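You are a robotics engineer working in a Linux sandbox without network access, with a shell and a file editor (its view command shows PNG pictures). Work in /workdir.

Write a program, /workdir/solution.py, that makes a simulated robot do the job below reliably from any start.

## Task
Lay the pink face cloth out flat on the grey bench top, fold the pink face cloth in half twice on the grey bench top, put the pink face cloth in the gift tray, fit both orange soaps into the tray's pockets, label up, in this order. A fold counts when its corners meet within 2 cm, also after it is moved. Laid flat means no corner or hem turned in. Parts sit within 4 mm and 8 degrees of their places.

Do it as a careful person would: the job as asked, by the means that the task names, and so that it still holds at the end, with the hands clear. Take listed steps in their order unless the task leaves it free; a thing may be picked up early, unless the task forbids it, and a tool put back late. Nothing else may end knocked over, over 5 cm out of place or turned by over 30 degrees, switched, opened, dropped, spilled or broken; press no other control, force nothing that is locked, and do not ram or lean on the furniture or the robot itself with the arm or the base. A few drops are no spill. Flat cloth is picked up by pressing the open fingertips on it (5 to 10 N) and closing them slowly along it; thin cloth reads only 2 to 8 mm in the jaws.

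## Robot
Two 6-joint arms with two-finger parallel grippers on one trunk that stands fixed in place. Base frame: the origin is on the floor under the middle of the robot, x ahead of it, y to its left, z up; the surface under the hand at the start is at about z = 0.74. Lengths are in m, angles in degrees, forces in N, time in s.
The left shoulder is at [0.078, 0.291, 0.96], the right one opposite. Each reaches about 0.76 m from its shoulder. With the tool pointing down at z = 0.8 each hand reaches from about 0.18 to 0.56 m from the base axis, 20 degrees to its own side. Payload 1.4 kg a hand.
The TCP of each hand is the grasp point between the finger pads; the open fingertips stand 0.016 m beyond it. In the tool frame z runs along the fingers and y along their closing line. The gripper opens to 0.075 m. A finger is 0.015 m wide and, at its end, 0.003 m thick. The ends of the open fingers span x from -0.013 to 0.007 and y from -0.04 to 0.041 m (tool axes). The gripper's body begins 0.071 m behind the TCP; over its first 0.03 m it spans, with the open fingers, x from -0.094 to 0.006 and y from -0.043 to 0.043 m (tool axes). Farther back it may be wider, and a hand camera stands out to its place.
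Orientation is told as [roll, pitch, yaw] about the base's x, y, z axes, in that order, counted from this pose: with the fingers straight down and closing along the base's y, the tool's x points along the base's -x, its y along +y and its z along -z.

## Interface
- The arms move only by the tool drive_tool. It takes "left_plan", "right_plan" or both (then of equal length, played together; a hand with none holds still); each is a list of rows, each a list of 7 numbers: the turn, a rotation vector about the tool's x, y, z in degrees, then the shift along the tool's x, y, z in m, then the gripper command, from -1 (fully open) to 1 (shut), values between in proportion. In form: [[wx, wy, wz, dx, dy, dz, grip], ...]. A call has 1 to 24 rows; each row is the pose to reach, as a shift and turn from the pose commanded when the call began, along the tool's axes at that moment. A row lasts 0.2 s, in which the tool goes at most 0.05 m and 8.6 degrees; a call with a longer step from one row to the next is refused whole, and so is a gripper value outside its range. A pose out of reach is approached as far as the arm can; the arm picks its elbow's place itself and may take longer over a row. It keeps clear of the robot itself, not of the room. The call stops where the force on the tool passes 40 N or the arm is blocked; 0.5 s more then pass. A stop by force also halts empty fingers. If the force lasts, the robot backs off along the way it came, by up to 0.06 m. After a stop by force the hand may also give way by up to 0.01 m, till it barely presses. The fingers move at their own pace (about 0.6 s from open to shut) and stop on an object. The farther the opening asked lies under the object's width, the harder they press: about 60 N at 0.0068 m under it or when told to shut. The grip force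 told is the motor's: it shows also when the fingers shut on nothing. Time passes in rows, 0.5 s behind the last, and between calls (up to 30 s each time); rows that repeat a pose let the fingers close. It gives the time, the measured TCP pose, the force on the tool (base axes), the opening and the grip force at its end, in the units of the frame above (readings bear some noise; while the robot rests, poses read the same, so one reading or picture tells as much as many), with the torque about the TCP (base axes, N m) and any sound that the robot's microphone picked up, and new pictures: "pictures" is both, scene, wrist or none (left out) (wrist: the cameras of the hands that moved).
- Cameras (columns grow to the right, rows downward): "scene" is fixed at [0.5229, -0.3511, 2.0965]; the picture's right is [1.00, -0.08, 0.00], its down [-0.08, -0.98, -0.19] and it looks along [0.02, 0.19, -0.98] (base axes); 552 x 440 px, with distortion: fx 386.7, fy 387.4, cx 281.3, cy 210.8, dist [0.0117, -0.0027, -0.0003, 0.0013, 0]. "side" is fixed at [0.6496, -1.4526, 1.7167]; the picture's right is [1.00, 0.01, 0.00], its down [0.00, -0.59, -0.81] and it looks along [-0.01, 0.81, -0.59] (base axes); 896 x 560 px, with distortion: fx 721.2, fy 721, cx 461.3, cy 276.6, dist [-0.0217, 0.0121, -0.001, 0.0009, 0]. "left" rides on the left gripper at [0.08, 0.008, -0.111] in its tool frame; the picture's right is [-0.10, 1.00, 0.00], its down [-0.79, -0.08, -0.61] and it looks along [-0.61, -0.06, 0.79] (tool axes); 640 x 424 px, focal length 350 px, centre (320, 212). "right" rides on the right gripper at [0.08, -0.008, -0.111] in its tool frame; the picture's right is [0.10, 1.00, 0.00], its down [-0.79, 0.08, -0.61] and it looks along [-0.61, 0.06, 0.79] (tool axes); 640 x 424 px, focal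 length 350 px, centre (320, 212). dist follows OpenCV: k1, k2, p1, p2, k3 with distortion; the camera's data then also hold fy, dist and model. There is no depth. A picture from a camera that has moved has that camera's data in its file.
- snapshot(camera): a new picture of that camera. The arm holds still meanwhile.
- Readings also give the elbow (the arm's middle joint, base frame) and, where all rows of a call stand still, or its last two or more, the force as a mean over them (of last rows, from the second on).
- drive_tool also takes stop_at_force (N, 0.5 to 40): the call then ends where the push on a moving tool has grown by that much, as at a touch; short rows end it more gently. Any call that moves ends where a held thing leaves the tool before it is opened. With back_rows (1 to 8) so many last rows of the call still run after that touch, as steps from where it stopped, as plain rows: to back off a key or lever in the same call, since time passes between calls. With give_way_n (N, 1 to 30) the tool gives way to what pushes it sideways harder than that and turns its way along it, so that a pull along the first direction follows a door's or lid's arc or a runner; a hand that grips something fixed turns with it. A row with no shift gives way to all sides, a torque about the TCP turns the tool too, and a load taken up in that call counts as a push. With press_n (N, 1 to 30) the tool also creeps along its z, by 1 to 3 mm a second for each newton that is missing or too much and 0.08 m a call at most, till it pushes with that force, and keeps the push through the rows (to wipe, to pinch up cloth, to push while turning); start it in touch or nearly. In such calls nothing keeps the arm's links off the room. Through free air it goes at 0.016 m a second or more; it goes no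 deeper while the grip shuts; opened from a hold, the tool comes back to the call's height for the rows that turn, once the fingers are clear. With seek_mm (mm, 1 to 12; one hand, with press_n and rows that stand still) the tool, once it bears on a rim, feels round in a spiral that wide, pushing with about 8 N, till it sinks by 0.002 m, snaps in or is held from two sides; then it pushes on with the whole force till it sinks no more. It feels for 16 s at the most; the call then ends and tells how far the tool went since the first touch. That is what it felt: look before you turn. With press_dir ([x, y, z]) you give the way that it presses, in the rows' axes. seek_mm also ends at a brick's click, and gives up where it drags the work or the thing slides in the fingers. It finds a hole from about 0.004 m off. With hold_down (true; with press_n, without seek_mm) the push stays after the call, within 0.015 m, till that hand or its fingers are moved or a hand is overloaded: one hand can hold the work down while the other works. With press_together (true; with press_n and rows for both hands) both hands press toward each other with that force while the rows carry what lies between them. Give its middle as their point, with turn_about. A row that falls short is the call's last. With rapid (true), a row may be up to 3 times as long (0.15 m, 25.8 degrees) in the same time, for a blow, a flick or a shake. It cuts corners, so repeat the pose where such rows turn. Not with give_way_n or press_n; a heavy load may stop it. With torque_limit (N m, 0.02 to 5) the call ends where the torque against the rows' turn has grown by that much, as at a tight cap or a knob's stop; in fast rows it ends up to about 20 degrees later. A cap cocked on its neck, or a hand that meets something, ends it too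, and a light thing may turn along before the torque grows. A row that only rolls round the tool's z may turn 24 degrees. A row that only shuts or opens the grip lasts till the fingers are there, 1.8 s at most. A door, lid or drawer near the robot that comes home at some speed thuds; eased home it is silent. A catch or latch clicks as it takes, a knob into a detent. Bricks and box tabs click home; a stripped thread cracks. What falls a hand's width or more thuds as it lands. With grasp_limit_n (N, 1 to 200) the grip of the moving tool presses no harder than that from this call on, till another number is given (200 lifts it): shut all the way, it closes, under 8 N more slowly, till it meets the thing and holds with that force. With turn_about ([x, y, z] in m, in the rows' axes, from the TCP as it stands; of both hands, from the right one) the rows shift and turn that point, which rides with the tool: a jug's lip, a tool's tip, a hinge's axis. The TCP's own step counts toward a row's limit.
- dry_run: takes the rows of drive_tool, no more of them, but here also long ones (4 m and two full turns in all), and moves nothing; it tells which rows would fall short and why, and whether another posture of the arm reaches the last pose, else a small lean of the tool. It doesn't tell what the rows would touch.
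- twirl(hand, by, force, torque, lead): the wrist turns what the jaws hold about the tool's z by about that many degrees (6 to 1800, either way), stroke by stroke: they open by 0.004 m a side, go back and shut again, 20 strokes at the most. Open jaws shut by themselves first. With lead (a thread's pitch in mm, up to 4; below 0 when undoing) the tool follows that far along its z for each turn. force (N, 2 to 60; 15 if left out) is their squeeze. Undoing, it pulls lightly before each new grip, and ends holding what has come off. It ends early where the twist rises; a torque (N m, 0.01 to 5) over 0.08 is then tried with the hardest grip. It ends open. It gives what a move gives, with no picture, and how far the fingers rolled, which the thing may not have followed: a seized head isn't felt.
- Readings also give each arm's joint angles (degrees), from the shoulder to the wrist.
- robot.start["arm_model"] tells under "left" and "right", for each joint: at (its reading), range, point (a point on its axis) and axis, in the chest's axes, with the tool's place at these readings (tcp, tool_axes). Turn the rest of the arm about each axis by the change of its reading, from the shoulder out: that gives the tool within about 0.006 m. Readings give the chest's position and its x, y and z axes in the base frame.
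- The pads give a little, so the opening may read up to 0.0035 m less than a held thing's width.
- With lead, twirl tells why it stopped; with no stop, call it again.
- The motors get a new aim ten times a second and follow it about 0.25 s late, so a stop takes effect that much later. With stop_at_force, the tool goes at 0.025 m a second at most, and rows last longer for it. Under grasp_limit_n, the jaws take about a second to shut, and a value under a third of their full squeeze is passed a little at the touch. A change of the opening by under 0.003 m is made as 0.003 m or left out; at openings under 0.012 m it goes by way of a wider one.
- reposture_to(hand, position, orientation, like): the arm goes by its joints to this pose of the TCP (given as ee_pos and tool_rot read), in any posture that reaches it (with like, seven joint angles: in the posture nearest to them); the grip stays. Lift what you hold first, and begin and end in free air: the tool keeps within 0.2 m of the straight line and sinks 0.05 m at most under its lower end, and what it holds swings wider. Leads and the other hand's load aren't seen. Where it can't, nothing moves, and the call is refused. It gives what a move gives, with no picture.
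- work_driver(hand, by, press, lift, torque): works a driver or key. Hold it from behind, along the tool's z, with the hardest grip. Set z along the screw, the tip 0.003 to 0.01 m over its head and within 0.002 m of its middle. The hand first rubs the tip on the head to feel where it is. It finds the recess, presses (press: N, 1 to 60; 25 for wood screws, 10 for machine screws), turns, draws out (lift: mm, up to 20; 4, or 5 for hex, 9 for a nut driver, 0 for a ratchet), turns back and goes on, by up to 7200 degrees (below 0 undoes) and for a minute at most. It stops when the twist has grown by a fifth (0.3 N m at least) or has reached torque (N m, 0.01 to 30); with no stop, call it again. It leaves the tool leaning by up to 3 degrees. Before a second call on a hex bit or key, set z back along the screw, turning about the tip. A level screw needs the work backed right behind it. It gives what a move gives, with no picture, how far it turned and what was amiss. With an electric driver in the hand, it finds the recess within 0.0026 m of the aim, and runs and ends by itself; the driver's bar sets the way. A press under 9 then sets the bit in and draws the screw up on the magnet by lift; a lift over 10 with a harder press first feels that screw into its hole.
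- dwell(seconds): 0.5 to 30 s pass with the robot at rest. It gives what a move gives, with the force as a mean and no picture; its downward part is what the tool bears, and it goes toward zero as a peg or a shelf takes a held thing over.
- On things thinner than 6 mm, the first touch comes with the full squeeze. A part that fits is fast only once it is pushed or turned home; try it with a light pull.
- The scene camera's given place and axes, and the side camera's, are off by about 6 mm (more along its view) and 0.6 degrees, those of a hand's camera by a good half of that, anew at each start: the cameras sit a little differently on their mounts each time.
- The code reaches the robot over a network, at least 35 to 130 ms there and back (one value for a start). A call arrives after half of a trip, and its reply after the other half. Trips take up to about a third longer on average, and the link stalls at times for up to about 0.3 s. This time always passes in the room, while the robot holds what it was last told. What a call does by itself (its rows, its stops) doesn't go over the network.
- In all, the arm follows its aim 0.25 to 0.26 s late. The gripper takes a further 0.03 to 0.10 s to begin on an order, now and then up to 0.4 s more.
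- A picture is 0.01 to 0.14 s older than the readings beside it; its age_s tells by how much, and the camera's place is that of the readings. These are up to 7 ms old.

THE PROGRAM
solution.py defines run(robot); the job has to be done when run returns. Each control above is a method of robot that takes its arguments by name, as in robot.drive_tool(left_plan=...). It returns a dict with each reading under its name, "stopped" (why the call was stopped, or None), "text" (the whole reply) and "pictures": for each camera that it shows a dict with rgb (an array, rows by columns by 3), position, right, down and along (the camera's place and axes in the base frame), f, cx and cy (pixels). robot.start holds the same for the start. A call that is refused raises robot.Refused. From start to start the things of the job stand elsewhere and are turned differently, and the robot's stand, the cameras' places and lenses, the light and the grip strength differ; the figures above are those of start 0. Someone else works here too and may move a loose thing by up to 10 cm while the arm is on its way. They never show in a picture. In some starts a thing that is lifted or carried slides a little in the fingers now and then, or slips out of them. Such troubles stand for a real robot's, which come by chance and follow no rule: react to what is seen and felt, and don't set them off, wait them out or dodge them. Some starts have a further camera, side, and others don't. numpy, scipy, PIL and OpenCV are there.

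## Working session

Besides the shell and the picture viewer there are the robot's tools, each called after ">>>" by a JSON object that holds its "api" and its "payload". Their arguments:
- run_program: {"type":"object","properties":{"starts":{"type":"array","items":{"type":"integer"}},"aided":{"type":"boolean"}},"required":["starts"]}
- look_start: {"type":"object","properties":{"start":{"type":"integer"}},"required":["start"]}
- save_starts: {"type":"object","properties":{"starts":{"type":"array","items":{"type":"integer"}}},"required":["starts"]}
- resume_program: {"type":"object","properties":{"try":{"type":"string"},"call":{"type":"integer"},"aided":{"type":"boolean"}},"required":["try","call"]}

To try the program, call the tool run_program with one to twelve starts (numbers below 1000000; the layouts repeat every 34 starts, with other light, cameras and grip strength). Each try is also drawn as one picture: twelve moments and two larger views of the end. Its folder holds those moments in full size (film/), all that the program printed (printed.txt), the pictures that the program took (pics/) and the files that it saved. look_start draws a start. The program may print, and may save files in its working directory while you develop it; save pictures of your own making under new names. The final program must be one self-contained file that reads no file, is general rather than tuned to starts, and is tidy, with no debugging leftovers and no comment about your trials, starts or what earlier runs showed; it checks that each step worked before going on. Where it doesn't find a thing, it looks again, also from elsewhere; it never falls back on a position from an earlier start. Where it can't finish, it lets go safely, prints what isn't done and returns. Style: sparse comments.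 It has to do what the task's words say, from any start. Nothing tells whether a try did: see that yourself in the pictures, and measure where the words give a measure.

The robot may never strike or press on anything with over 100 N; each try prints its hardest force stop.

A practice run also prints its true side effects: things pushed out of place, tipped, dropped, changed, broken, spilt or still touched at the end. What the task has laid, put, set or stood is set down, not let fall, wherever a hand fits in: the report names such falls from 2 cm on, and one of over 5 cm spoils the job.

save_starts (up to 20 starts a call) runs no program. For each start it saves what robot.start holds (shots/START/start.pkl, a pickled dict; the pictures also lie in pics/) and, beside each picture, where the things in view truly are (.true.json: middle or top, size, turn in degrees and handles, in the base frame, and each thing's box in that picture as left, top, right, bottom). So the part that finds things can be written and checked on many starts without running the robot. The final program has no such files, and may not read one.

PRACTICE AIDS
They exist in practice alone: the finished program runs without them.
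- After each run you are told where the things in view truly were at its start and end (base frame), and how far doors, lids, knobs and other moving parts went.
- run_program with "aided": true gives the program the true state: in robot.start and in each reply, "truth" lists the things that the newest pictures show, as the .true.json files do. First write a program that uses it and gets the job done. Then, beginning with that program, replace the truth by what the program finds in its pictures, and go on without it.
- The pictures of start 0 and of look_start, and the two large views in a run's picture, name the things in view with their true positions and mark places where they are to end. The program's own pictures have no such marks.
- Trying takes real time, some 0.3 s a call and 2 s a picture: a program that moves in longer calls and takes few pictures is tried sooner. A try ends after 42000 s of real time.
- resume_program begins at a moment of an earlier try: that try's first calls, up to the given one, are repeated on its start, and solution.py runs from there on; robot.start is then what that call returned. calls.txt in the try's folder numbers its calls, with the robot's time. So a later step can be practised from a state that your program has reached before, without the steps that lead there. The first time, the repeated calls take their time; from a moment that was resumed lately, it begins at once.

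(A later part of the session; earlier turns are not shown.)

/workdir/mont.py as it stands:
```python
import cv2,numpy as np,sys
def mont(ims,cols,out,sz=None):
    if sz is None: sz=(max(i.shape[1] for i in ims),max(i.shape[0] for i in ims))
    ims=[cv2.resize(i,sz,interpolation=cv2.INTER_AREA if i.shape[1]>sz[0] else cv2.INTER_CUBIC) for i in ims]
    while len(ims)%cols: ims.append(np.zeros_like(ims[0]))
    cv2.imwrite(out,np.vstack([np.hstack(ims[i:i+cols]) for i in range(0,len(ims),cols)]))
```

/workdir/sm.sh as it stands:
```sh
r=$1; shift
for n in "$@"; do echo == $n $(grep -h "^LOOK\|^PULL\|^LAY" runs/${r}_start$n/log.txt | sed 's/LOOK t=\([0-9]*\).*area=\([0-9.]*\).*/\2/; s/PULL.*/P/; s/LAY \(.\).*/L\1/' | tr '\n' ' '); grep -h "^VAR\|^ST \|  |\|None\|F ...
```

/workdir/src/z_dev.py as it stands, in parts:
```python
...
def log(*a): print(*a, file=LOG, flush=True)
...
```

```bash
cd /workdir; W=125 sh sm.sh 038 10 4 19 5; grep -h "options\|^PRESENT" runs/038_start*/log.txt
```

```text
== 10 0.39 P 0.79 P 0.87 Le 1.02 0.55 0.29 0.29 0.28
VAR {land: 0}
ST fold1 B-A[14, -9] C-D[30, -12] z [3, 11, 3, 3] A [468, 57] D [452, 316] top 23 t=142
ST strip35 B-A[14, -9] C-D[30, -12] z [3, 11, 3, 3] A [468, 57] D [452, 316] top 23 t=149
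ST watch B[14, -9] C[5, 65] D[-26, 82] max=99 z [3, 11, 121, 100] A [469, 62] top 121 t=180
ST watch B[14, -9] C[20, 34] D[-13, 52] max=67 z [3, 11, 94, 74] A [469, 62] top 95 t=182
  | DRY left hand would fall short: row 1, 2 (row 1: the arm would meet the other arm; short by 0.004 m and 0.0 degrees; no c
ST fold2 B[14, -9] C[23, -12] D[-3, -2] max=27 z [3, 5, 12, 22] A [469, 62] top 42 t=190
ST pack35 B[13, -10] C[22, -13] D[-3, -2] max=27 z [3, 5, 12, 22] A [472, 38] top 42 t=196
ST present B[10, 13] C[13, 22] D[2, -3] max=27 z [3, 5, 12, 22] A [-38, 472] top 42 t=202
ST present B[9, 13] C[11, 22] D[0, 0] max=25 z [3, 6, 12, 22] A [469, 62] top 41 t=221
NOTE again
ST held B[11, 12] C[12, 22] D[-2, 4] max=25 z [3, 5, 10, 23] A [480, 62] top 39 t=247
ST over B[14, 20] C[6, 30] D[37, 27] max=45 z [67, 66, 90, 116] A [582, 387] top 212 t=254
ST rim B[50, 16] C[51, 30] D[42, 19] max=59 z [8, 9, 37, 42] A [515, 385] top 136 t=257
ST down B[45, 9] C[31, 18] D[19, 7] max=46 z [8, 8, 39, 36] A [517, 388] top 48 t=260
ST stow B[45, 9] C[30, 17] D[19, 7] max=46 z [8, 8, 39, 36] A [516, 388] top 43 t=269
off centre [-0.004  0.02 ] area 0.276 overhang -0.004
== 4 0.49 P 0.75 Le 1.01 0.52 0.28 0.28 0.30
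VAR {land: 0}
  | [stopped in row 2 (left hand): the force on the tool passed its limit at 40 N (the readings are from after the stop); the
ST fold1 B-A[6, -11] C-D[21, -18] z [3, 12, 11, 3] A [456, 50] D [445, 315] top 23 t=115
ST strip35 B-A[6, -11] C-D[21, -18] z [3, 12, 11, 3] A [456, 50] D [445, 315] top 23 t=121
ST watch B[6, -10] C[0, 51] D[-26, 74] max=90 z [3, 12, 95, 106] A [456, 58] top 114 t=154
ST watch B[6, -10] C[18, 29] D[-8, 49] max=60 z [3, 12, 65, 82] A [456, 58] top 89 t=156
ST watch B[6, -11] C[25, 19] D[-3, 34] max=45 z [3, 11, 40, 59] A [456, 58] top 68 t=160
ST watch B[6, -11] C[26, 14] D[0, 27] max=38 z [3, 9, 28, 48] A [456, 58] top 57 t=162
ST watch B[7, -11] C[20, 9] D[-6, 25] max=37 z [3, 8, 27, 48] A [455, 58] top 52 t=166
ST fold2 B[5, -12] C[19, 6] D[0, 13] max=25 z [3, 7, 8, 22] A [462, 59] top 40 t=179
ST pack35 B[5, -12] C[19, 5] D[0, 13] max=25 z [3, 7, 8, 22] A [463, 32] top 40 t=185
ST present B[12, 5] C[-5, 19] D[-13, 0] max=25 z [3, 7, 8, 22] A [-32, 463] top 40 t=191
ST present B[11, 5] C[-8, 21] D[-18, 7] max=29 z [3, 7, 7, 21] A [486, 92] top 38 t=215
ST held B[11, 5] C[-7, 23] D[-19, 10] max=30 z [3, 7, 8, 21] A [486, 86] top 40 t=240
ST over B[16, 8] C[19, 19] D[40, 19] max=44 z [61, 60, 85, 114] A [483, -216] top 210 t=246
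ST rim B[13, 15] C[-9, 27] D[-7, 26] max=28 z [8, 8, 16, 44] A [446, -221] top 141 t=248
ST down B[8, 13] C[-11, 26] D[-32, 25] max=42 z [8, 13, 13, 26] A [446, -220] top 55 t=251
ST stow B[8, 13] C[-12, 26] D[-31, 26] max=41 z [8, 14, 13, 26] A [445, -220] top 42 t=261
off centre [-0.011  0.013] area 0.295 overhang -0.005
== 19 0.37 P 0.52 P 0.75 Le 1.02 0.53 0.28 0.27 0.27 0.27
VAR {land: 15}
NOTE again
ST fold1 B-A[1, -16] C-D[19, -18] z [3, 14, 4, 7] A [489, -7] D [468, 255] top 20 t=149
ST strip35 B-A[1, -16] C-D[19, -18] z [3, 14, 4, 7] A [489, -7] D [468, 255] top 20 t=155
NOTE again
ST watch B[0, -15] C[-1, 60] D[-25, 94] max=111 z [3, 14, 109, 104] A [486, 3] top 134 t=191
  | DRY left hand would fall short: row 4 (row 4: the arm would meet the other arm; short by 0.011 m and 0.0 degrees; no clea
ST fold2 B[0, -15] C[-2, 56] D[-24, 97] max=114 z [3, 13, 31, 27] A [486, 3] top 72 t=199
ST pack35 B[0, -15] C[-2, 56] D[-24, 98] max=114 z [3, 13, 31, 27] A [486, -32] top 72 t=206
ST present B[15, 0] C[-56, -2] D[-98, -24] max=114 z [3, 13, 31, 27] A [32, 486] top 72 t=213
ST present B[15, 0] C[-59, 0] D[-100, -22] max=117 z [3, 13, 26, 29] A [452, 194] top 66 t=233
ST present B[16, 0] C[-59, -1] D[-99, -24] max=117 z [3, 13, 28, 30] A [453, 81] top 66 t=253
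NOTE again
NOTE again
ST held B[15, -1] C[-51, 4] D[-108, -27] max=125 z [3, 12, 33, 37] A [475, 89] top 66 t=285
ST over B[24, 3] C[48, 3] D[34, -12] max=48 z [62, 59, 71, 211] A [627, -33] top 211 t=292
ST rim B[16, -4] C[16, -7] D[-41, -24] max=61 z [8, 10, 16, 133] A [608, -27] top 133 t=295
ST down B[12, -6] C[8, -9] D[-104, -26] max=118 z [8, 17, 22, 49] A [598, -27] top 54 t=298
ST stow B[12, -6] C[9, -8] D[-110, -14] max=122 z [8, 17, 22, 36] A [596, -28] top 60 t=306
off centre [-0.009  0.008] area 0.266 overhang -0.015
== 5 0.41 P 0.81 P 0.88 Le 1.03 0.52 0.27 0.27 0.25
VAR {land: 0}
ST fold1 B-A[-4, -2] C-D[6, -9] z [3, 11, 18, 3] A [488, -19] D [481, 245] top 23 t=137
ST strip35 B-A[-4, -2] C-D[6, -9] z [3, 11, 18, 3] A [488, -19] D [481, 245] top 23 t=144
ST watch B[-4, -2] C[-6, 69] D[-20, 84] max=88 z [3, 11, 112, 97] A [487, -9] top 121 t=177
ST watch B[-3, -3] C[-1, 59] D[-15, 74] max=77 z [3, 11, 87, 72] A [487, -9] top 97 t=179
ST watch B[-3, -3] C[-1, 49] D[-14, 64] max=67 z [3, 11, 66, 53] A [487, -9] top 82 t=183
ST watch B[-4, -2] C[-1, 41] D[-15, 57] max=60 z [3, 11, 50, 36] A [487, -9] top 66 t=186
ST watch B[-5, -3] C[-8, 37] D[-20, 55] max=61 z [3, 11, 49, 33] A [485, -9] top 61 t=188
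ST fold2 B[-5, -3] C[-10, -10] D[-25, 5] max=25 z [3, 10, 19, 24] A [490, -10] top 44 t=201
ST pack35 B[-4, -3] C[-9, -10] D[-25, 5] max=25 z [3, 10, 19, 24] A [489, -10] top 44 t=208
ST present B[3, -4] C[10, -9] D[-5, -25] max=25 z [3, 10, 19, 24] A [10, 489] top 44 t=214
ST present B[3, -3] C[8, -7] D[-8, -16] max=19 z [3, 10, 19, 24] A [476, 105] top 42 t=234
ST held B[4, -3] C[9, -7] D[-8, -15] max=19 z [3, 10, 19, 26] A [480, 112] top 39 t=256
ST over B[-1, 13] C[28, 35] D[41, 34] max=54 z [69, 93, 104, 135] A [665, 65] top 222 t=263
ST rim B[-3, 4] C[12, 11] D[13, 9] max=16 z [8, 19, 27, 53] A [612, 90] top 149 t=265
ST down B[-3, 4] C[4, 7] D[-18, 2] max=22 z [8, 14, 22, 31] A [616, 92] top 51 t=268
ST stow B[-2, 5] C[5, 7] D[-14, 4] max=19 z [8, 14, 22, 29] A [615, 92] top 45 t=277
off centre [-0.011 -0.006] area 0.252 overhang -0.007
PRESENT [0.426 0.096] [0.405 0.089] 104
PRESENT [0.407 0.089] [0.405 0.089] 5
  options [(70, 0, 42), (27, 90, 16), (99, 180, 16), (91, 270, 16)]
PRESENT [0.404 0.096] [0.405 0.075] 94
PRESENT [0.397 0.101] [0.405 0.075] 17
PRESENT [0.383 0.085] [0.405 0.075] 1
  options [(107, 0, 20), (89, 90, 20), (27, 180, 20), (27, 270, 20)]
PRESENT [0.414 0.085] [0.405 0.075] 105
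PRESENT [0.417 0.085] [0.405 0.075] 5
  options [(31, 0, 12), (22, 90, 12), (87, 180, 12), (28, 270, 12)]
PRESENT [0.419 0.116] [0.405 0.075] 96
PRESENT [0.413 0.09 ] [0.405 0.075] 6
  options [(45, 0, 22), (38, 90, 10), (88, 180, 10), (81, 270, 10)]
```

```bash
cd /workdir; for n in 10 4 19 5; do echo == $n; sed -n '/^FOLD1/,/^ST fold1/p' runs/038_start$n/log.txt | grep -v "carry\|touch\|^LOOK\|LEVEL" | sed 's/ p=.*w=/ w=/; s/ sh \[[-0-9, ]*\]//g' | tr -d ',' | cut -c1-170 | tail -22; done
```

```text
== 10
  sight right [ 0. -4.] [-8.  1.] 0.96
  gauge r in=-0.0 side=2.5 level=2.9
  pinch   t=115 l w=0.0043 ff=12.4
  pinch   t=115 r w=0.0035 ff=51.6
TR pinch L tip [336 249 4] C [331 271 11] D [571 281 3] | R tip [331 37 5] B [332 19 3] A [574 12 3] top 19
BITE l gauged 27 true 25 r gauged 27 true 23
  sight left [-3.  2.] [-1. -9.] 0.99
  sight right [13.  8.] [-8. -3.] 0.98
TR lay L tip [379 236 91] C [371 258 98] D [458 284 3] | R tip [383 20 91] B [383 2 89] A [477 16 3] top 106
  sight left [0. 1.] [-4. -7.] 0.98
  sight right [3. 0.] [5. 5.] 0.98
TR lay L tip [416 237 66] C [408 259 74] D [458 284 3] | R tip [436 27 65] B [434 10 63] A [477 16 3] top 81
  sight left [-2.  2.] [-4. -6.] 0.98
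  sight right [ 0. -2.] [8. 5.] 0.98
TR lay L tip [425 242 45] C [419 262 53] D [458 284 3] | R tip [449 29 46] B [448 11 43] A [477 16 3] top 61
  sight left [0. 0.] [-6. -4.] 0.98
  sight right [ 0. -2.] [8. 3.] 0.97
TR lay L tip [427 243 30] C [421 264 37] D [458 284 3] | R tip [455 28 30] B [454 11 27] A [477 16 3] top 44
TR placed L tip [430 243 12] C [424 264 20] D [458 284 3] | R tip [460 28 15] B [459 11 13] A [475 17 3] top 28
TR low L tip [432 243 11] C [426 263 19] D [460 284 3] | R tip [463 29 15] B [462 13 12] A [478 18 3] top 27
TR pinned L tip [450 242 15] C [454 238 54] D [480 275 3] | R tip [476 26 18] B [486 9 11] A [474 19 3] top 54
ST fold1 B-A[14 -9] C-D[30 -12] z [3 11 3 3] A [468 57] D [452 316] top 23 t=142
== 4
  pinch   t=83 r w=0.0043 ff=17.5
TR pinch L tip [328 244 3] C [329 259 2] D [582 266 3] | R tip [333 23 4] B [335 15 12] A [569 -2 3] top 15
BITE l gauged 22 true 11 r gauged 25 true 32
  sight left [11. -7.] [-5.  6.] 0.99
  sight right [ -3. -10.] [-7.  1.] 0.93
TR lay L tip [391 229 88] C [391 242 88] D [481 259 3] | R tip [377 9 90] B [380 0 97] A [465 -9 3] top 97
  sight left [0. 0.] [ 6. -1.] 0.98
  sight right [3. 0.] [-10.  -8.] 0.95
TR lay L tip [442 221 63] C [441 234 63] D [481 259 3] | R tip [413 2 65] B [416 -7 72] A [465 -9 3] top 73
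  sight left [0. 0.] [ 6. -1.] 0.98
  sight right [1. 1.] [-7. -8.] 0.96
TR lay L tip [457 225 45] C [456 237 44] D [481 259 3] | R tip [428 3 41] B [431 -6 46] A [465 -9 3] top 52
  sight left [0. 0.] [ 6. -1.] 0.98
  sight right [ 2. -3.] [-6. -8.] 0.96
TR lay L tip [459 226 27] C [459 239 27] D [481 259 3] | R tip [432 2 30] B [434 -5 36] A [465 -9 3] top 37
  sight left [0. 0.] [ 6. -1.] 0.98
  sight right [0. 0.] [ -4. -10.] 0.96
TR lay L tip [458 224 28] C [458 236 27] D [481 259 3] | R tip [436 -2 29] B [438 -10 35] A [465 -10 3] top 36
TR placed L tip [462 224 15] C [461 236 14] D [483 258 3] | R tip [443 0 17] B [445 -8 25] A [465 -9 3] top 29
TR low L tip [463 224 12] C [462 236 12] D [483 258 3] | R tip [446 -1 16] B [448 -8 23] A [466 -8 3] top 29
TR pinned L tip [477 226 15] C [494 234 29] D [484 256 3] | R tip [456 -12 17] B [463 -19 10] A [459 -8 3] top 29
ST fold1 B-A[6 -11] C-D[21 -18] z [3 12 11 3] A [456 50] D [445 315] top 23 t=115
== 19
  pinch   t=116 r w=0.0039 ff=12.4
TR pinch L tip [318 267 3] C [318 286 10] D [561 293 6] | R tip [330 49 6] B [331 28 18] A [564 25 3] top 18
BITE l gauged 24 true 22 r gauged 24 true 32
  sight left [-2. 16.] [ 5. -1.] 0.94
  sight right [24. 10.] [13.  4.] 0.95
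TR lay L tip [379 257 90] C [379 275 97] D [448 304 6] | R tip [387 33 91] B [390 11 102] A [488 40 3] top 102
  sight left [-1. -6.] [ 3. 15.] 0.9
  sight right [1. 1.] [37. 14.] 0.95
TR lay L tip [419 270 68] C [419 288 75] D [448 304 6] | R tip [450 45 66] B [452 25 77] A [488 40 3] top 77
  sight left [-2.  0.] [2. 9.] 0.92
  sight right [2. 0.] [38. 15.] 0.95
TR lay L tip [419 266 43] C [421 285 50] D [448 304 6] | R tip [462 45 42] B [463 25 52] A [488 40 3] top 52
  sight left [1. 1.] [-0.  9.] 0.92
  sight right [-3.  1.] [40. 15.] 0.92
TR lay L tip [424 266 26] C [425 284 33] D [447 304 7] | R tip [466 48 29] B [470 24 39] A [488 40 3] top 39
  sight left [1. 0.] [ 1. 10.] 0.92
  sight right [2. 2.] [37. 16.] 0.95
TR lay L tip [428 267 27] C [428 284 33] D [447 304 7] | R tip [468 51 37] B [470 28 46] A [489 41 3] top 46
TR placed L tip [437 267 17] C [438 283 24] D [448 303 7] | R tip [471 50 21] B [472 29 30] A [489 42 3] top 32
TR low L tip [439 267 14] C [440 283 21] D [448 303 8] | R tip [470 50 13] B [471 29 23] A [485 41 3] top 31
TR pinned L tip [452 266 18] C [444 280 9] D [442 302 8] | R tip [493 51 18] B [490 31 10] A [487 46 3] top 20
ST fold1 B-A[1 -16] C-D[19 -18] z [3 14 4 7] A [489 -7] D [468 255] top 20 t=149
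== 5
  sight right [-2.  1.] [-10.  -3.] 0.93
  gauge r in=2.6 side=-3.0 level=3.5
  pinch   t=110 l w=0.0042 ff=15.0
  pinch   t=110 r w=0.0055 ff=11.7
TR pinch L tip [337 249 0] C [343 252 4] D [573 261 3] | R tip [346 6 7] B [346 -8 15] A [583 -7 3] top 17
BITE l gauged 27 true 36 r gauged 30 true 28
  sight left [-21.   6.] [-14.   6.] 0.92
  sight right [13.  7.] [-12.  -2.] 0.97
TR lay L tip [377 237 84] C [382 241 87] D [462 271 3] | R tip [383 -8 93] B [383 -21 100] A [490 5 3] top 102
  sight left [-2. 11.] [-35.  12.] 0.87
  sight right [2. 3.] [1. 5.] 0.97
TR lay L tip [399 244 60] C [405 249 62] D [462 271 3] | R tip [435 0 69] B [436 -13 76] A [490 5 3] top 78
  sight left [1. 1.] [-37.  23.] 0.89
  sight right [ 1. -1.] [3. 8.] 0.98
TR lay L tip [410 253 44] C [416 256 47] D [462 271 3] | R tip [445 3 47] B [447 -9 54] A [490 5 3] top 58
  sight left [1. 0.] [-36.  24.] 0.9
  sight right [0. 0.] [4. 7.] 0.98
TR lay L tip [415 255 25] C [422 258 28] D [462 271 3] | R tip [454 4 32] B [455 -8 39] A [490 5 3] top 41
TR placed L tip [420 254 10] C [425 258 13] D [466 268 3] | R tip [456 6 15] B [457 -7 23] A [490 5 3] top 25
TR low L tip [421 254 7] C [426 258 10] D [467 268 3] | R tip [458 7 14] B [459 -6 21] A [492 5 3] top 25
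TR pinned L tip [433 262 9] C [442 246 47] D [466 274 3] | R tip [472 -12 11] B [484 10 11] A [489 13 3] top 47
ST fold1 B-A[-4 -2] C-D[6 -9] z [3 11 18 3] A [488 -19] D [481 245] top 23 t=137
```

```bash
cd /workdir; cat al.py; for n in 10 4 5; do sed -n '/^STOW/,$p' runs/038_start$n/log.txt | grep -v "^LOOK\|^TR" | cut -c1-150; ls runs/038_start$n/pics | grep png | tail -22 | tr '\n' ' '; echo; done
```

```text
import cv2,sys,glob
from mont import mont
d='runs/'+sys.argv[1]; fs=sorted(glob.glob(f'{d}/pics/*_{sys.argv[2]}.png')); a,b=int(sys.argv[3]),int(sys.argv[4]); fs=fs[a:b if b else None]; ims=[]
for f in fs:
    im=cv2.imread(f)[::-1,::-1].copy(); cv2.putText(im,f.split('/')[-1][:3],(3,24),0,0.8,(0,0,255),2); ims.append(im)
mont(ims,4,'v/m0.png',(400,265))
STOW
  options [(70, 0, 42), (27, 90, 16), (99, 180, 16), (91, 270, 16)]
  tray [ 6.361  4.833 -7.69 ]
  sight right [ 6. -3.] [-8. -3.] 0.97
  sight right [ 1. -3.] [-2. -6.] 0.97
  touch   t=234 r p=[0.335 0.078 0.767] e=[-2.6 -1.9  1.5] rot=[-16. -15. 104.] F=[ 2.  2. 10.] w=0.0663 ff=0.2
  touch   t=238 r p=[0.339 0.079 0.763] e=[ 0.1 -0.4  3. ] rot=[ -6. -16. 102.] F=[-1.  1.  8.] w=0.0665 ff=0.0
  sight right [  3. -11.] [-1. -9.] 0.97
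  gauge r in=-0.9 side=10.9 level=9.2
NOTE again
  touch   t=242 r p=[0.341 0.072 0.763] e=[0.2 1.1 2.8] rot=[ -7. -16. 102.] F=[-1.  1.  8.] w=0.0665 ff=0.0
  sight right [ 1. -6.] [  1. -18.] 0.96
  gauge r in=0.7 side=7.3 level=9.1
  LEVEL r layers=4 bench=2.9 step=8.0 trim=-0.8
  pinch   t=246 r p=[0.363 0.08  0.757] e=[-2.   3.3  3.9] rot=[-40. -12. 110.] F=[-5. -4. 15.] w=0.009 ff=51.4
ST held B[11, 12] C[12, 22] D[-2, 4] max=25 z [3, 5, 10, 23] A [480, 62] top 39 t=247
  carry   t=250 r p=[0.403 0.084 0.926] e=[-2.1  0.9 -5.8] rot=[-40. -12. 110.] F=[-1. -0. -4.] w=0.0085 ff=51.4
  carry   t=254 r p=[ 0.643 -0.257  0.932] e=[ 1.2 -3.7 -1.7] rot=[-14. -31.  47.] F=[-17.  -1.  -4.] w=0.0083 ff=50.4
ST over B[14, 20] C[6, 30] D[37, 27] max=45 z [67, 66, 90, 116] A [582, 387] top 212 t=254
  carry   t=257 r p=[ 0.591 -0.187  0.864] e=[ 3.7 -2.6 -0.7] rot=[ -3. -22.  43.] F=[8. 1. 0.] w=0.008 ff=49.4
ST rim B[50, 16] C[51, 30] D[42, 19] max=59 z [8, 9, 37, 42] A [515, 385] top 136 t=257
  carry   t=260 r p=[ 0.544 -0.136  0.778] e=[ 3.5 -9.   1. ] rot=[ -1. -16.  41.] F=[12.  2.  2.] w=0.008 ff=49.2
ST down B[45, 9] C[31, 18] D[19, 7] max=46 z [8, 8, 39, 36] A [517, 388] top 48 t=260
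  carry   t=262 r p=[ 0.532 -0.12   0.773] e=[  7.9 -11.7   4.5] rot=[ -1. -16.  40.] F=[12.  1.  2.] w=0.05 ff=0.5
  carry   t=263 r p=[ 0.526 -0.112  0.81 ] e=[ 1.6 -4.  -5.6] rot=[  0. -16.  40.] F=[-1. -2. -4.] w=0.05 ff=0.0
ST stow B[45, 9] C[30, 17] D[19, 7] max=46 z [8, 8, 39, 36] A [516, 388] top 43 t=269
off centre [-0.004  0.02 ] area 0.276 overhang -0.004
133_left.png 139_left.png 141_left.png 150_left.png 152_left.png 160_scene.png 162_right.png 168_left.png 171_left.png 184_scene.png 186_right.png 188_right.png 191_right.png 197_right.png 201_right.png 204_right.png 208_right.png 210_right.png 212_right.png 215_right.png 221_scene.png 222_side.png 
STOW
  options [(31, 0, 12), (22, 90, 12), (87, 180, 12), (28, 270, 12)]
  tray [-0.351  7.939 -9.337]
  sight right [  1. -10.] [-7.  1.] 0.96
  sight right [0. 0.] [-6. -8.] 0.95
  touch   t=231 r p=[0.343 0.075 0.764] e=[-0.  -3.9 -1.2] rot=[-17. -12. 100.] F=[1. 0. 6.] w=0.066 ff=0.1
  touch   t=234 r p=[0.345 0.075 0.76 ] e=[ 0.4 -4.1 -0. ] rot=[ -6. -12.  98.] F=[0. 1. 6.] w=0.0663 ff=0.1
  sight right [ 2. -1.] [-6. -8.] 0.95
  gauge r in=-2.1 side=-2.9 level=6.1
  LEVEL r layers=4 bench=0.0 step=7.6 trim=-1.3
  pinch   t=238 r p=[0.362 0.072 0.753] e=[-7.8 -5.1 -0.2] rot=[-38. -10. 105.] F=[-6. -5. 13.] w=0.009 ff=52.9
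ST held B[11, 5] C[-7, 23] D[-19, 10] max=30 z [3, 7, 8, 21] A [486, 86] top 40 t=240
  carry   t=242 r p=[0.41  0.08  0.929] e=[ 0.2 -3.  -2.8] rot=[-38. -11. 104.] F=[-1.  0. -4.] w=0.0085 ff=50.5
  carry   t=246 r p=[ 0.546 -0.18   0.933] e=[ 6.6 -3.6 -2.8] rot=[ -7. -12.  99.] F=[-15.  -4.  -4.] w=0.0083 ff=49.2
ST over B[16, 8] C[19, 19] D[40, 19] max=44 z [61, 60, 85, 114] A [483, -216] top 210 t=246
  carry   t=248 r p=[ 0.457 -0.193  0.865] e=[ 4.5 -1.5 -0.6] rot=[  1. -11.  98.] F=[ 8.  2. -1.] w=0.0083 ff=48.7
ST rim B[13, 15] C[-9, 27] D[-7, 26] max=28 z [8, 8, 16, 44] A [446, -221] top 141 t=248
  carry   t=251 r p=[ 0.385 -0.205  0.778] e=[ 5.6 -0.8  0.2] rot=[  1. -12.  98.] F=[ 1. -1.  4.] w=0.0083 ff=49.2
ST down B[8, 13] C[-11, 26] D[-32, 25] max=42 z [8, 13, 13, 26] A [446, -220] top 55 t=251
  carry   t=253 r p=[ 0.367 -0.207  0.771] e=[13.3  0.2  4.6] rot=[ -2. -12.  98.] F=[ 7. -0.  0.] w=0.0503 ff=1.0
  carry   t=255 r p=[ 0.354 -0.211  0.814] e=[ 0.1 -3.3  0.7] rot=[  1. -11.  98.] F=[-0. -1. -4.] w=0.0503 ff=0.1
ST stow B[8, 13] C[-12, 26] D[-31, 26] max=41 z [8, 14, 13, 26] A [445, -220] top 42 t=261
off centre [-0.011  0.013] area 0.295 overhang -0.005
152_right.png 155_left.png 157_left.png 159_left.png 166_scene.png 168_right.png 174_left.png 178_left.png 181_left.png 185_left.png 198_scene.png 201_right.png 203_right.png 208_right.png 213_right.png 215_right.png 220_right.png 222_right.png 224_right.png 226_right.png 233_scene.png 234_side.png 
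STOW
  options [(45, 0, 22), (38, 90, 10), (88, 180, 10), (81, 270, 10)]
  tray [-3.89  -2.253 -6.312]
  sight right [ 3. -1.] [-12.  -2.] 0.96
  sight right [-2.  5.] [-9. -3.] 0.96
  touch   t=248 r p=[0.335 0.087 0.77 ] e=[ 0.4 -5.3  4.2] rot=[-17.  -8. 100.] F=[ 2.  3. 10.] w=0.0659 ff=0.1
  touch   t=251 r p=[0.342 0.086 0.765] e=[ 5.6 -6.5  4.7] rot=[-6. -9. 98.] F=[-2. -1.  8.] w=0.0661 ff=0.2
  sight right [  4. -10.] [-11.   2.] 0.94
  gauge r in=2.2 side=2.7 level=11.7
  LEVEL r layers=4 bench=5.1 step=7.7 trim=-1.1
  pinch   t=255 r p=[0.368 0.09  0.76 ] e=[1.7 2.2 6.1] rot=[-40.  -8. 103.] F=[-6. -6. 13.] w=0.0095 ff=55.9
ST held B[4, -3] C[9, -7] D[-8, -15] max=19 z [3, 10, 19, 26] A [480, 112] top 39 t=256
  carry   t=258 r p=[0.409 0.087 0.928] e=[ 3.1 -7.1 -4. ] rot=[-39.  -8. 103.] F=[-1. -2. -4.] w=0.009 ff=55.0
  carry   t=263 r p=[ 0.655 -0.233  0.935] e=[ -1.5 -10.3   1.9] rot=[-27. -22.  75.] F=[-18.  -1.  -3.] w=0.0084 ff=52.5
ST over B[-1, 13] C[28, 35] D[41, 34] max=54 z [69, 93, 104, 135] A [665, 65] top 222 t=263
  carry   t=265 r p=[ 0.582 -0.194  0.871] e=[ 3.  -4.4  5.3] rot=[ -7. -14.  70.] F=[-16.  -4.  -2.] w=0.0084 ff=51.6
ST rim B[-3, 4] C[12, 11] D[13, 9] max=16 z [8, 19, 27, 53] A [612, 90] top 149 t=265
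  carry   t=268 r p=[ 0.512 -0.171  0.78 ] e=[ 1.5 -8.5  2. ] rot=[ 0. -9. 67.] F=[ 9.  1. -0.] w=0.0084 ff=51.7
ST down B[-3, 4] C[4, 7] D[-18, 2] max=22 z [8, 14, 22, 31] A [616, 92] top 51 t=268
  carry   t=270 r p=[ 0.496 -0.164  0.773] e=[  8.9 -11.    1.2] rot=[-1. -9. 67.] F=[10.  1. -1.] w=0.0498 ff=1.0
  carry   t=271 r p=[ 0.489 -0.161  0.819] e=[ 1.4 -8.5  0.3] rot=[-0. -8. 67.] F=[-1. -1. -3.] w=0.0498 ff=0.0
ST stow B[-2, 5] C[5, 7] D[-14, 4] max=19 z [8, 14, 22, 29] A [615, 92] top 45 t=277
off centre [-0.011 -0.006] area 0.252 overhang -0.007
162_right.png 166_left.png 166_right.png 168_left.png 170_left.png 172_left.png 179_scene.png 182_right.png 188_left.png 192_left.png 205_scene.png 207_right.png 209_right.png 213_right.png 219_right.png 221_right.png 225_right.png 228_right.png 230_right.png 232_right.png 239_scene.png 240_side.png 
```

```bash
cd /workdir; python3 - <<'E'
import cv2,glob
from mont import mont
ims=[]
for n in (10,4,5):
    d=f'runs/038_start{n}/pics'; fs=sorted(glob.glob(d+'/*_right.png'))[-5:]
    for f in fs[:4]:
        im=cv2.imread(f)[::-1,::-1].copy(); cv2.putText(im,f'{n}:'+f.split('/')[-1][:3],(3,24),0,0.8,(0,0,255),2); ims.append(im)
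for k in (223,225,230,236):
    f=f'runs/037_start10/pics/{k}_right.png'; im=cv2.imread(f)[::-1,::-1].copy(); cv2.putText(im,f'037:{k}',(3,24),0,0.8,(0,0,255),2); ims.append(im)
mont(ims,4,'v/m0.png',(440,290))
E
```

```text
(no output)
```

View /workdir/v/m0.png

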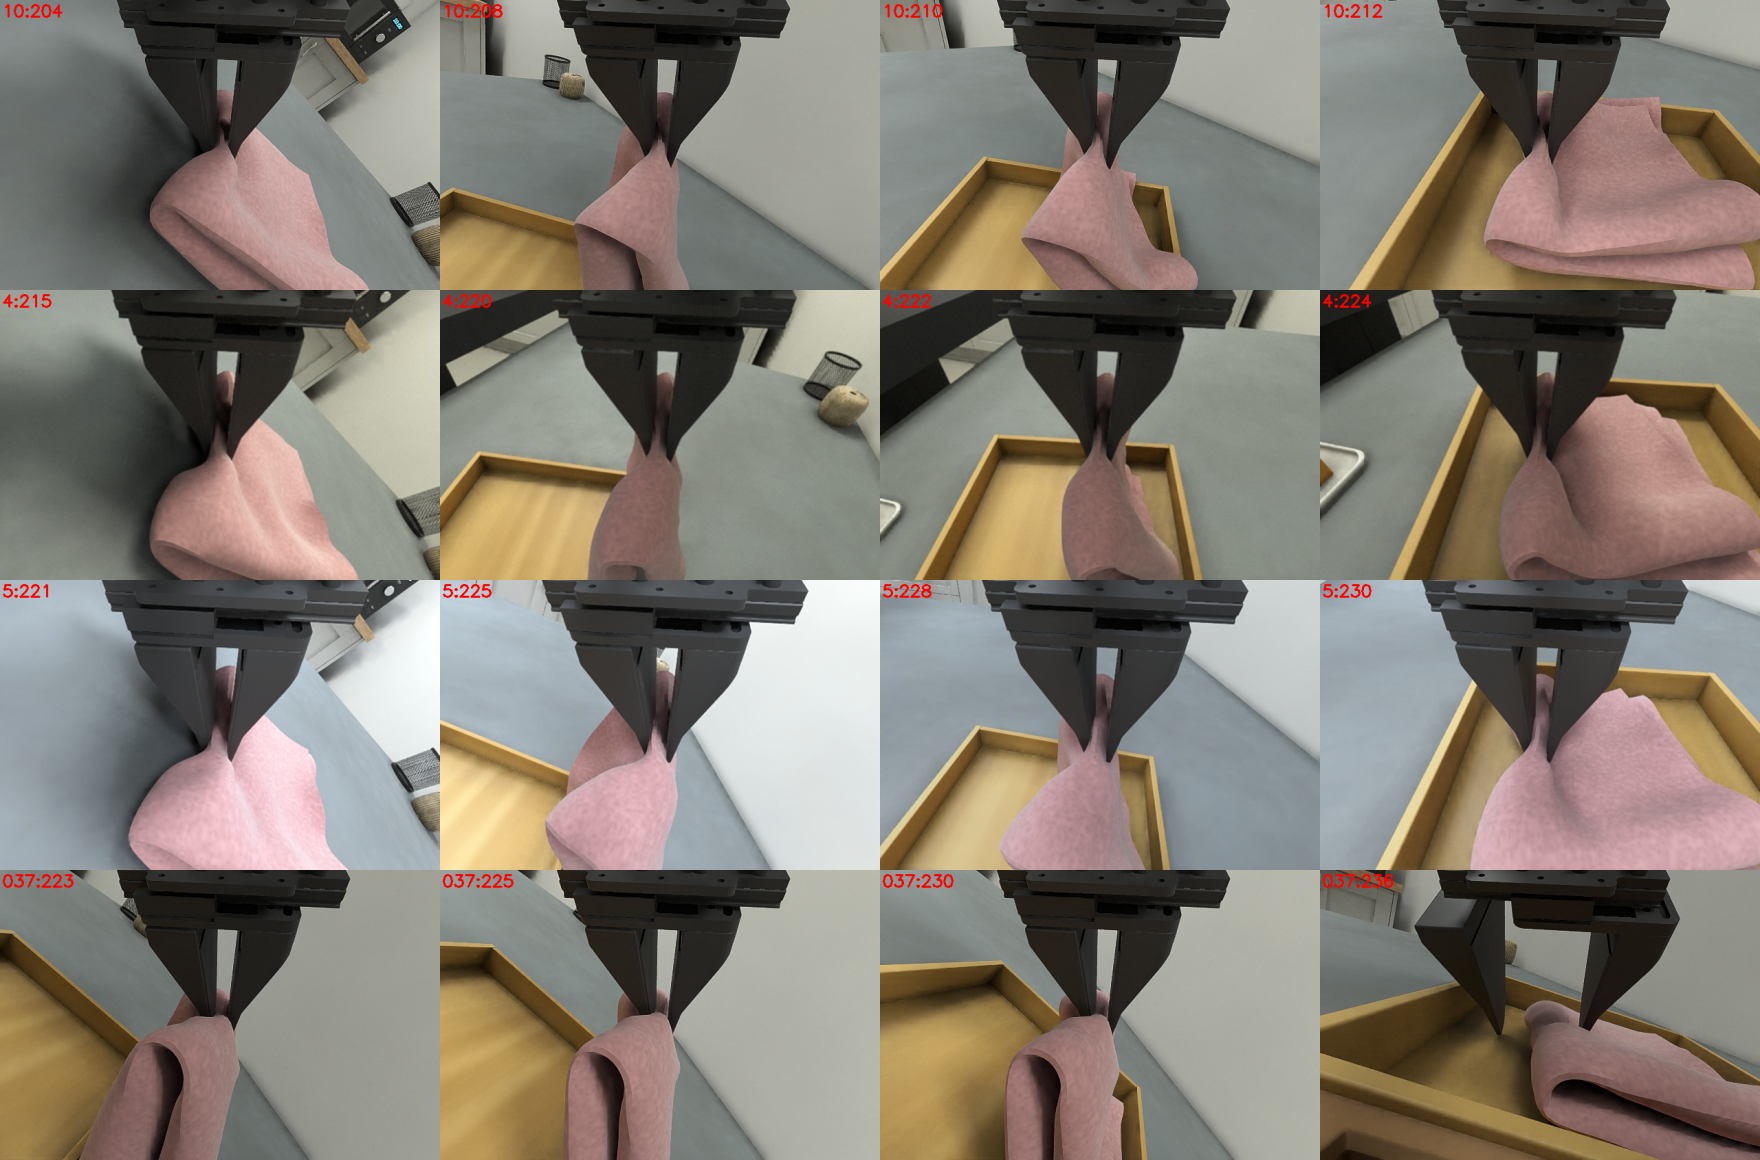

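```bash
cd /workdir; python3 - <<'E'
import cv2,glob,json,re
from mont import mont
ims=[]
for n in (10,4,19,5):
    d=f'runs/038_start{n}'; L=open(d+'/log.txt').read()
    fs=sorted(glob.glob(d+'/pics/*.png')); sc=[f for f in fs if 'scene' in f]
    names=[f.split('/')[-1][:-4] for f in fs]; print(n,' '.join(x.replace('_left','l').replace('_right','r').replace('_scene','S') for x in names))
E
grep -h "^LOOK" runs/038_start10/log.txt | cut -c1-220 | sed -n 4,6p
```

```text
10 000l 000r 000S 000_side 003S 005l 010l 023S 025l 031l 045S 051l 051r 055l 055r 064_side 073S 077l 077r 082l 082r 088l 088r 091l 091r 092S 096l 096r 098l 098r 103l 103r 108l 108r 111l 111r 113l 113r 115l 115r 122S 124l 124r 130l 133l 139l 141l 150l 152l 160S 162r 168l 171l 184S 186r 188r 191r 197r 201r 204r 208r 210r 212r 215r 221S 222_side
4 000l 000r 000S 000_side 003S 005l 010l 023S 027l 027r 032l 032r 041_side 050S 054l 054r 058l 058r 064l 064r 067l 067r 068S 072l 072r 074l 074r 080l 080r 086l 086r 092l 092r 094l 094r 096l 096r 098l 098r 106S 108l 108r 114l 119l 125l 127l 136l 138l 144l 144r 147l 147r 152l 152r 155l 157l 159l 166S 168r 174l 178l 181l 185l 198S 201r 203r 208r 213r 215r 220r 222r 224r 226r 233S 234_side
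19 000l 000r 000S 000_side 003S 005l 011l 024S 026l 032l 045S 049l 049r 053l 053r 057l 057r 061l 061r 070_side 078S 082l 082r 087l 087r 093l 093r 098l 098r 100l 100r 101S 105l 105r 107l 107r 113l 113r 119l 119r 124l 124r 126l 126r 128l 128r 131l 131r 138S 140l 140r 146l 149l 155l 159l 162l 170l 178S 181r 187l 192l 205S 207l 210l 215l 228S 230r 232r 237r 243r 247r 251r 254r 258r 260r 262r 264r 271S 272_side
5 000l 000r 000S 000_side 003S 005l 010l 023S 025l 029l 042S 048l 048r 051l 051r 060_side 069S 073l 073r 077l 077r 083l 083r 086l 086r 087S 091l 091r 093l 093r 099l 099r 105l 105r 107l 107r 109l 109r 111l 111r 118S 121l 121r 127l 133l 138l 141l 150l 152l 158l 158r 162l 162r 166l 166r 168l 170l 172l 179S 182r 188l 192l 205S 207r 209r 213r 219r 221r 225r 228r 230r 232r 239S 240_side
LOOK t=96/749 area=1.02 angles=[98, 95, 94, 97] open=1.0 top=0.75 oc=[[0.568, 0.297, 0.743], [0.303, 0.286, 0.747], [0.313, 0.025, 0.744], [0.576, 0.029, 0.743]]
LOOK t=142/1071 area=0.55 angles=[99, 108, 96, 96] open=0.54 top=0.763 oc=[[0.472, 0.29, 0.743], [0.501, 0.276, 0.743], [0.484, 0.02, 0.751], [0.471, 0.03, 0.743]]
LOOK t=190/1454 area=0.29 angles=[99, 117, 96, 101] open=0.29 top=0.782 oc=[[0.469, 0.033, 0.762], [0.494, 0.022, 0.752], [0.485, 0.025, 0.745], [0.472, 0.035, 0.743]]
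```

```bash
cd /workdir; python3 - <<'E'
import cv2,glob,json,re
from mont import mont
ims=[]
for n,ks in ((10,'091l 111l 113l 115l 124l'),(4,'067l 094l 096l 098l 108l'),(5,'086l 107l 109l 111l 121l'),(10,'091r 111r 113r 115r 124r'),(4,'067r 094r 096r 098r 108r')):
    for k in ks.split():
        f=f'runs/038_start{n}/pics/{k[:3]}_{"left" if k[3]=="l" else "right"}.png'; im=cv2.imread(f)[::-1,::-1].copy()[40:400,90:550]; cv2.putText(im,f'{n}:{k}',(3,24),0,0.8,(0,0,255),2); ims.append(im)
mont(ims,5,'v/m0.png',(345,270))
E
```

```text
(no output)
```

View /workdir/v/m0.png

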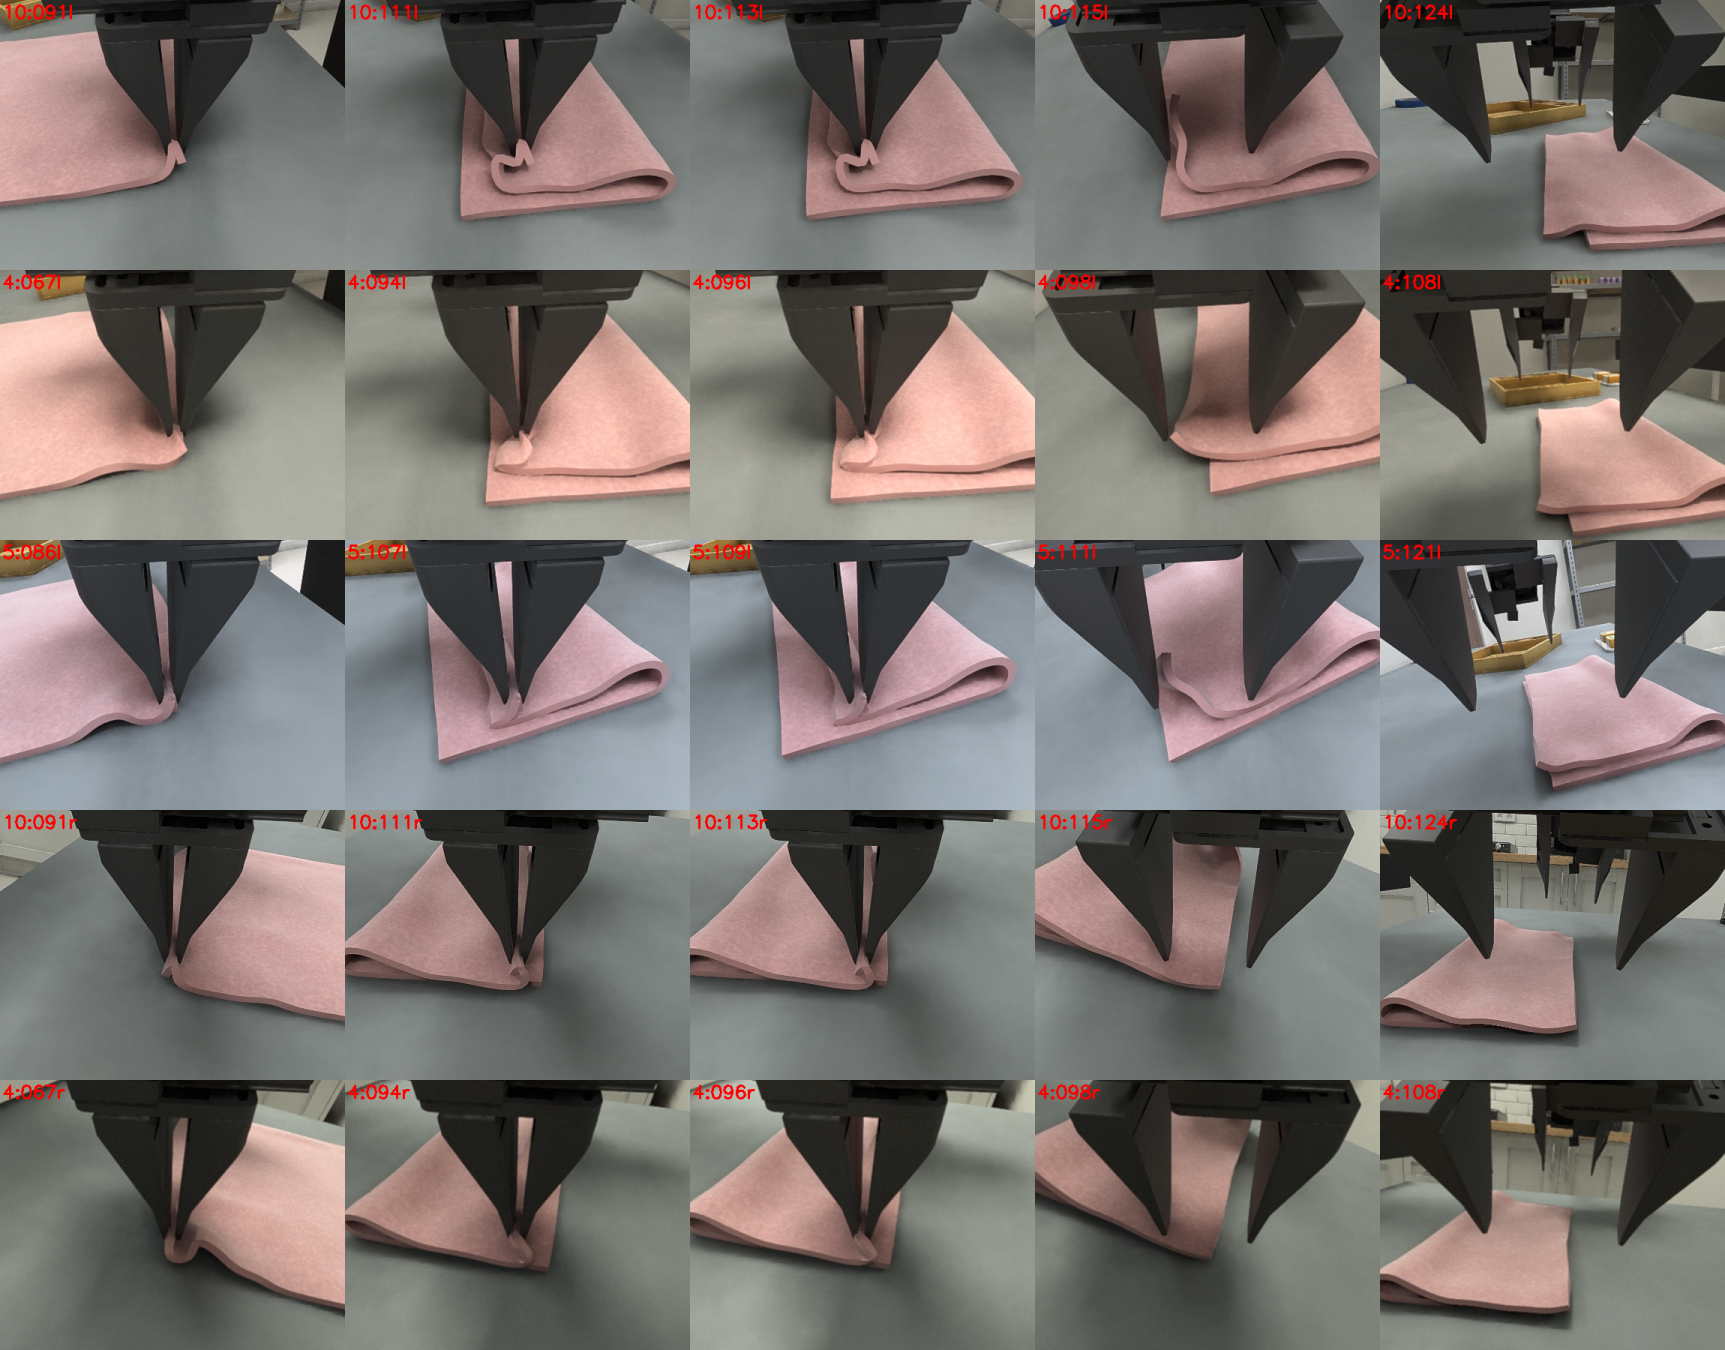

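```bash
cd /workdir; cat an4.py | head -30; ls runs/038_start10/pics | sed -n 1,12p; cat runs/038_start10/pics/122_scene.json | head -c 600; echo; ls -d runs/02[0-9]* runs/03* | tr '\n' ' '
```

```text
import re,sys,numpy as np,glob
def nums(s): return [np.array(eval(x)) for x in re.findall(r'\[[-\d, ]+\]',s)]
for d in sum([sorted(glob.glob(f'runs/{r}_start*')) for r in sys.argv[1:]],[]):
    L=open(d+'/log.txt').read().split('\n')
    if 'FOLD2' not in L: continue
    i1=L.index('FOLD2'); j=[i for i,l in enumerate(L) if l.startswith('ST fold2') and i>i1]
    if not j: continue
    S=L[i1:j[0]+1]; T=[(l.split()[1],nums(l)) for l in S if l.startswith('TR ')]
    if len(T)<5: continue
    W=re.search(r'w=([\d.]+) ff=(\S+)',[l for l in S if re.match(rf'  (pinch|regrip) +t=\d+ l',l)][-1]); lv=[l for l in S if 'gauge' in l][-1]
    print(d[5:],W[0],lv,[l for l in S if 'LEVEL' in l][0][18:])
    A0=[n for t,n in T if t=='lay'][0][6]
    for name,k in (('u',0),('v',1)):
        f=lambda g:' '.join(f'{g(n):4d}' for t,n in T[2:])
        print('  ',name,'C-B',f(lambda n:n[1][k]-n[5][k]),'| D-C',f'({T[0][1][2][k]-T[0][1][1][k]:3d})',f(lambda n:n[2][k]-n[1][k]),'| A',f(lambda n:n[6][k]-A0[k]),'| C-tip',f'{T[0][1][1][k]-T[0][1][0][k]:3d}',T[-1-3][1][1][k]-T[-1-3][1][0][k])
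print([t for t,n in T])
000_left.json
000_left.png
000_right.json
000_right.png
000_scene.json
000_scene.png
000_side.json
000_side.png
003_scene.json
003_scene.png
005_left.json
005_left.png
{"position": [0.7607, 0.1437, 2.0873], "right": [-0.598, 0.8015, 0.0], "down": [0.7789, 0.5811, -0.2358], "along": [-0.189, -0.141, -0.9718], "f": 409.3, "cx": 281.3, "cy": 210.8, "fy": 410.0, "dist": [0.0117, -0.0027, -0.0003, 0.0013, 0], "model": "radial", "age_s": 0.106}
runs/020_start4 runs/021_start4 runs/022_start4 runs/023_start4 runs/024_start4 runs/025_start4 runs/026_start10 runs/026_start12 runs/026_start19 runs/026_start2 runs/026_start22 runs/026_start26 runs/026_start3 runs/026_start33 runs/026_start4 runs/026_start5 runs/026_start8 runs/026_start9 runs/027_start10 runs/028_start10 runs/028_start12 runs/028_start19 runs/028_start2 runs/028_start22 runs/028_start26 runs/028_start3 runs/028_start33 runs/028_start4 runs/028_start5 runs/028_start8 runs/028_start9 runs/029_start4 runs/030_start4 runs/031_start4 runs/032_start4 runs/033_start10 runs/034_start10 runs/035_start10 runs/036_start10 runs/037_start10 runs/038_start10 runs/038_start19 runs/038_start4 runs/038_start5 
```

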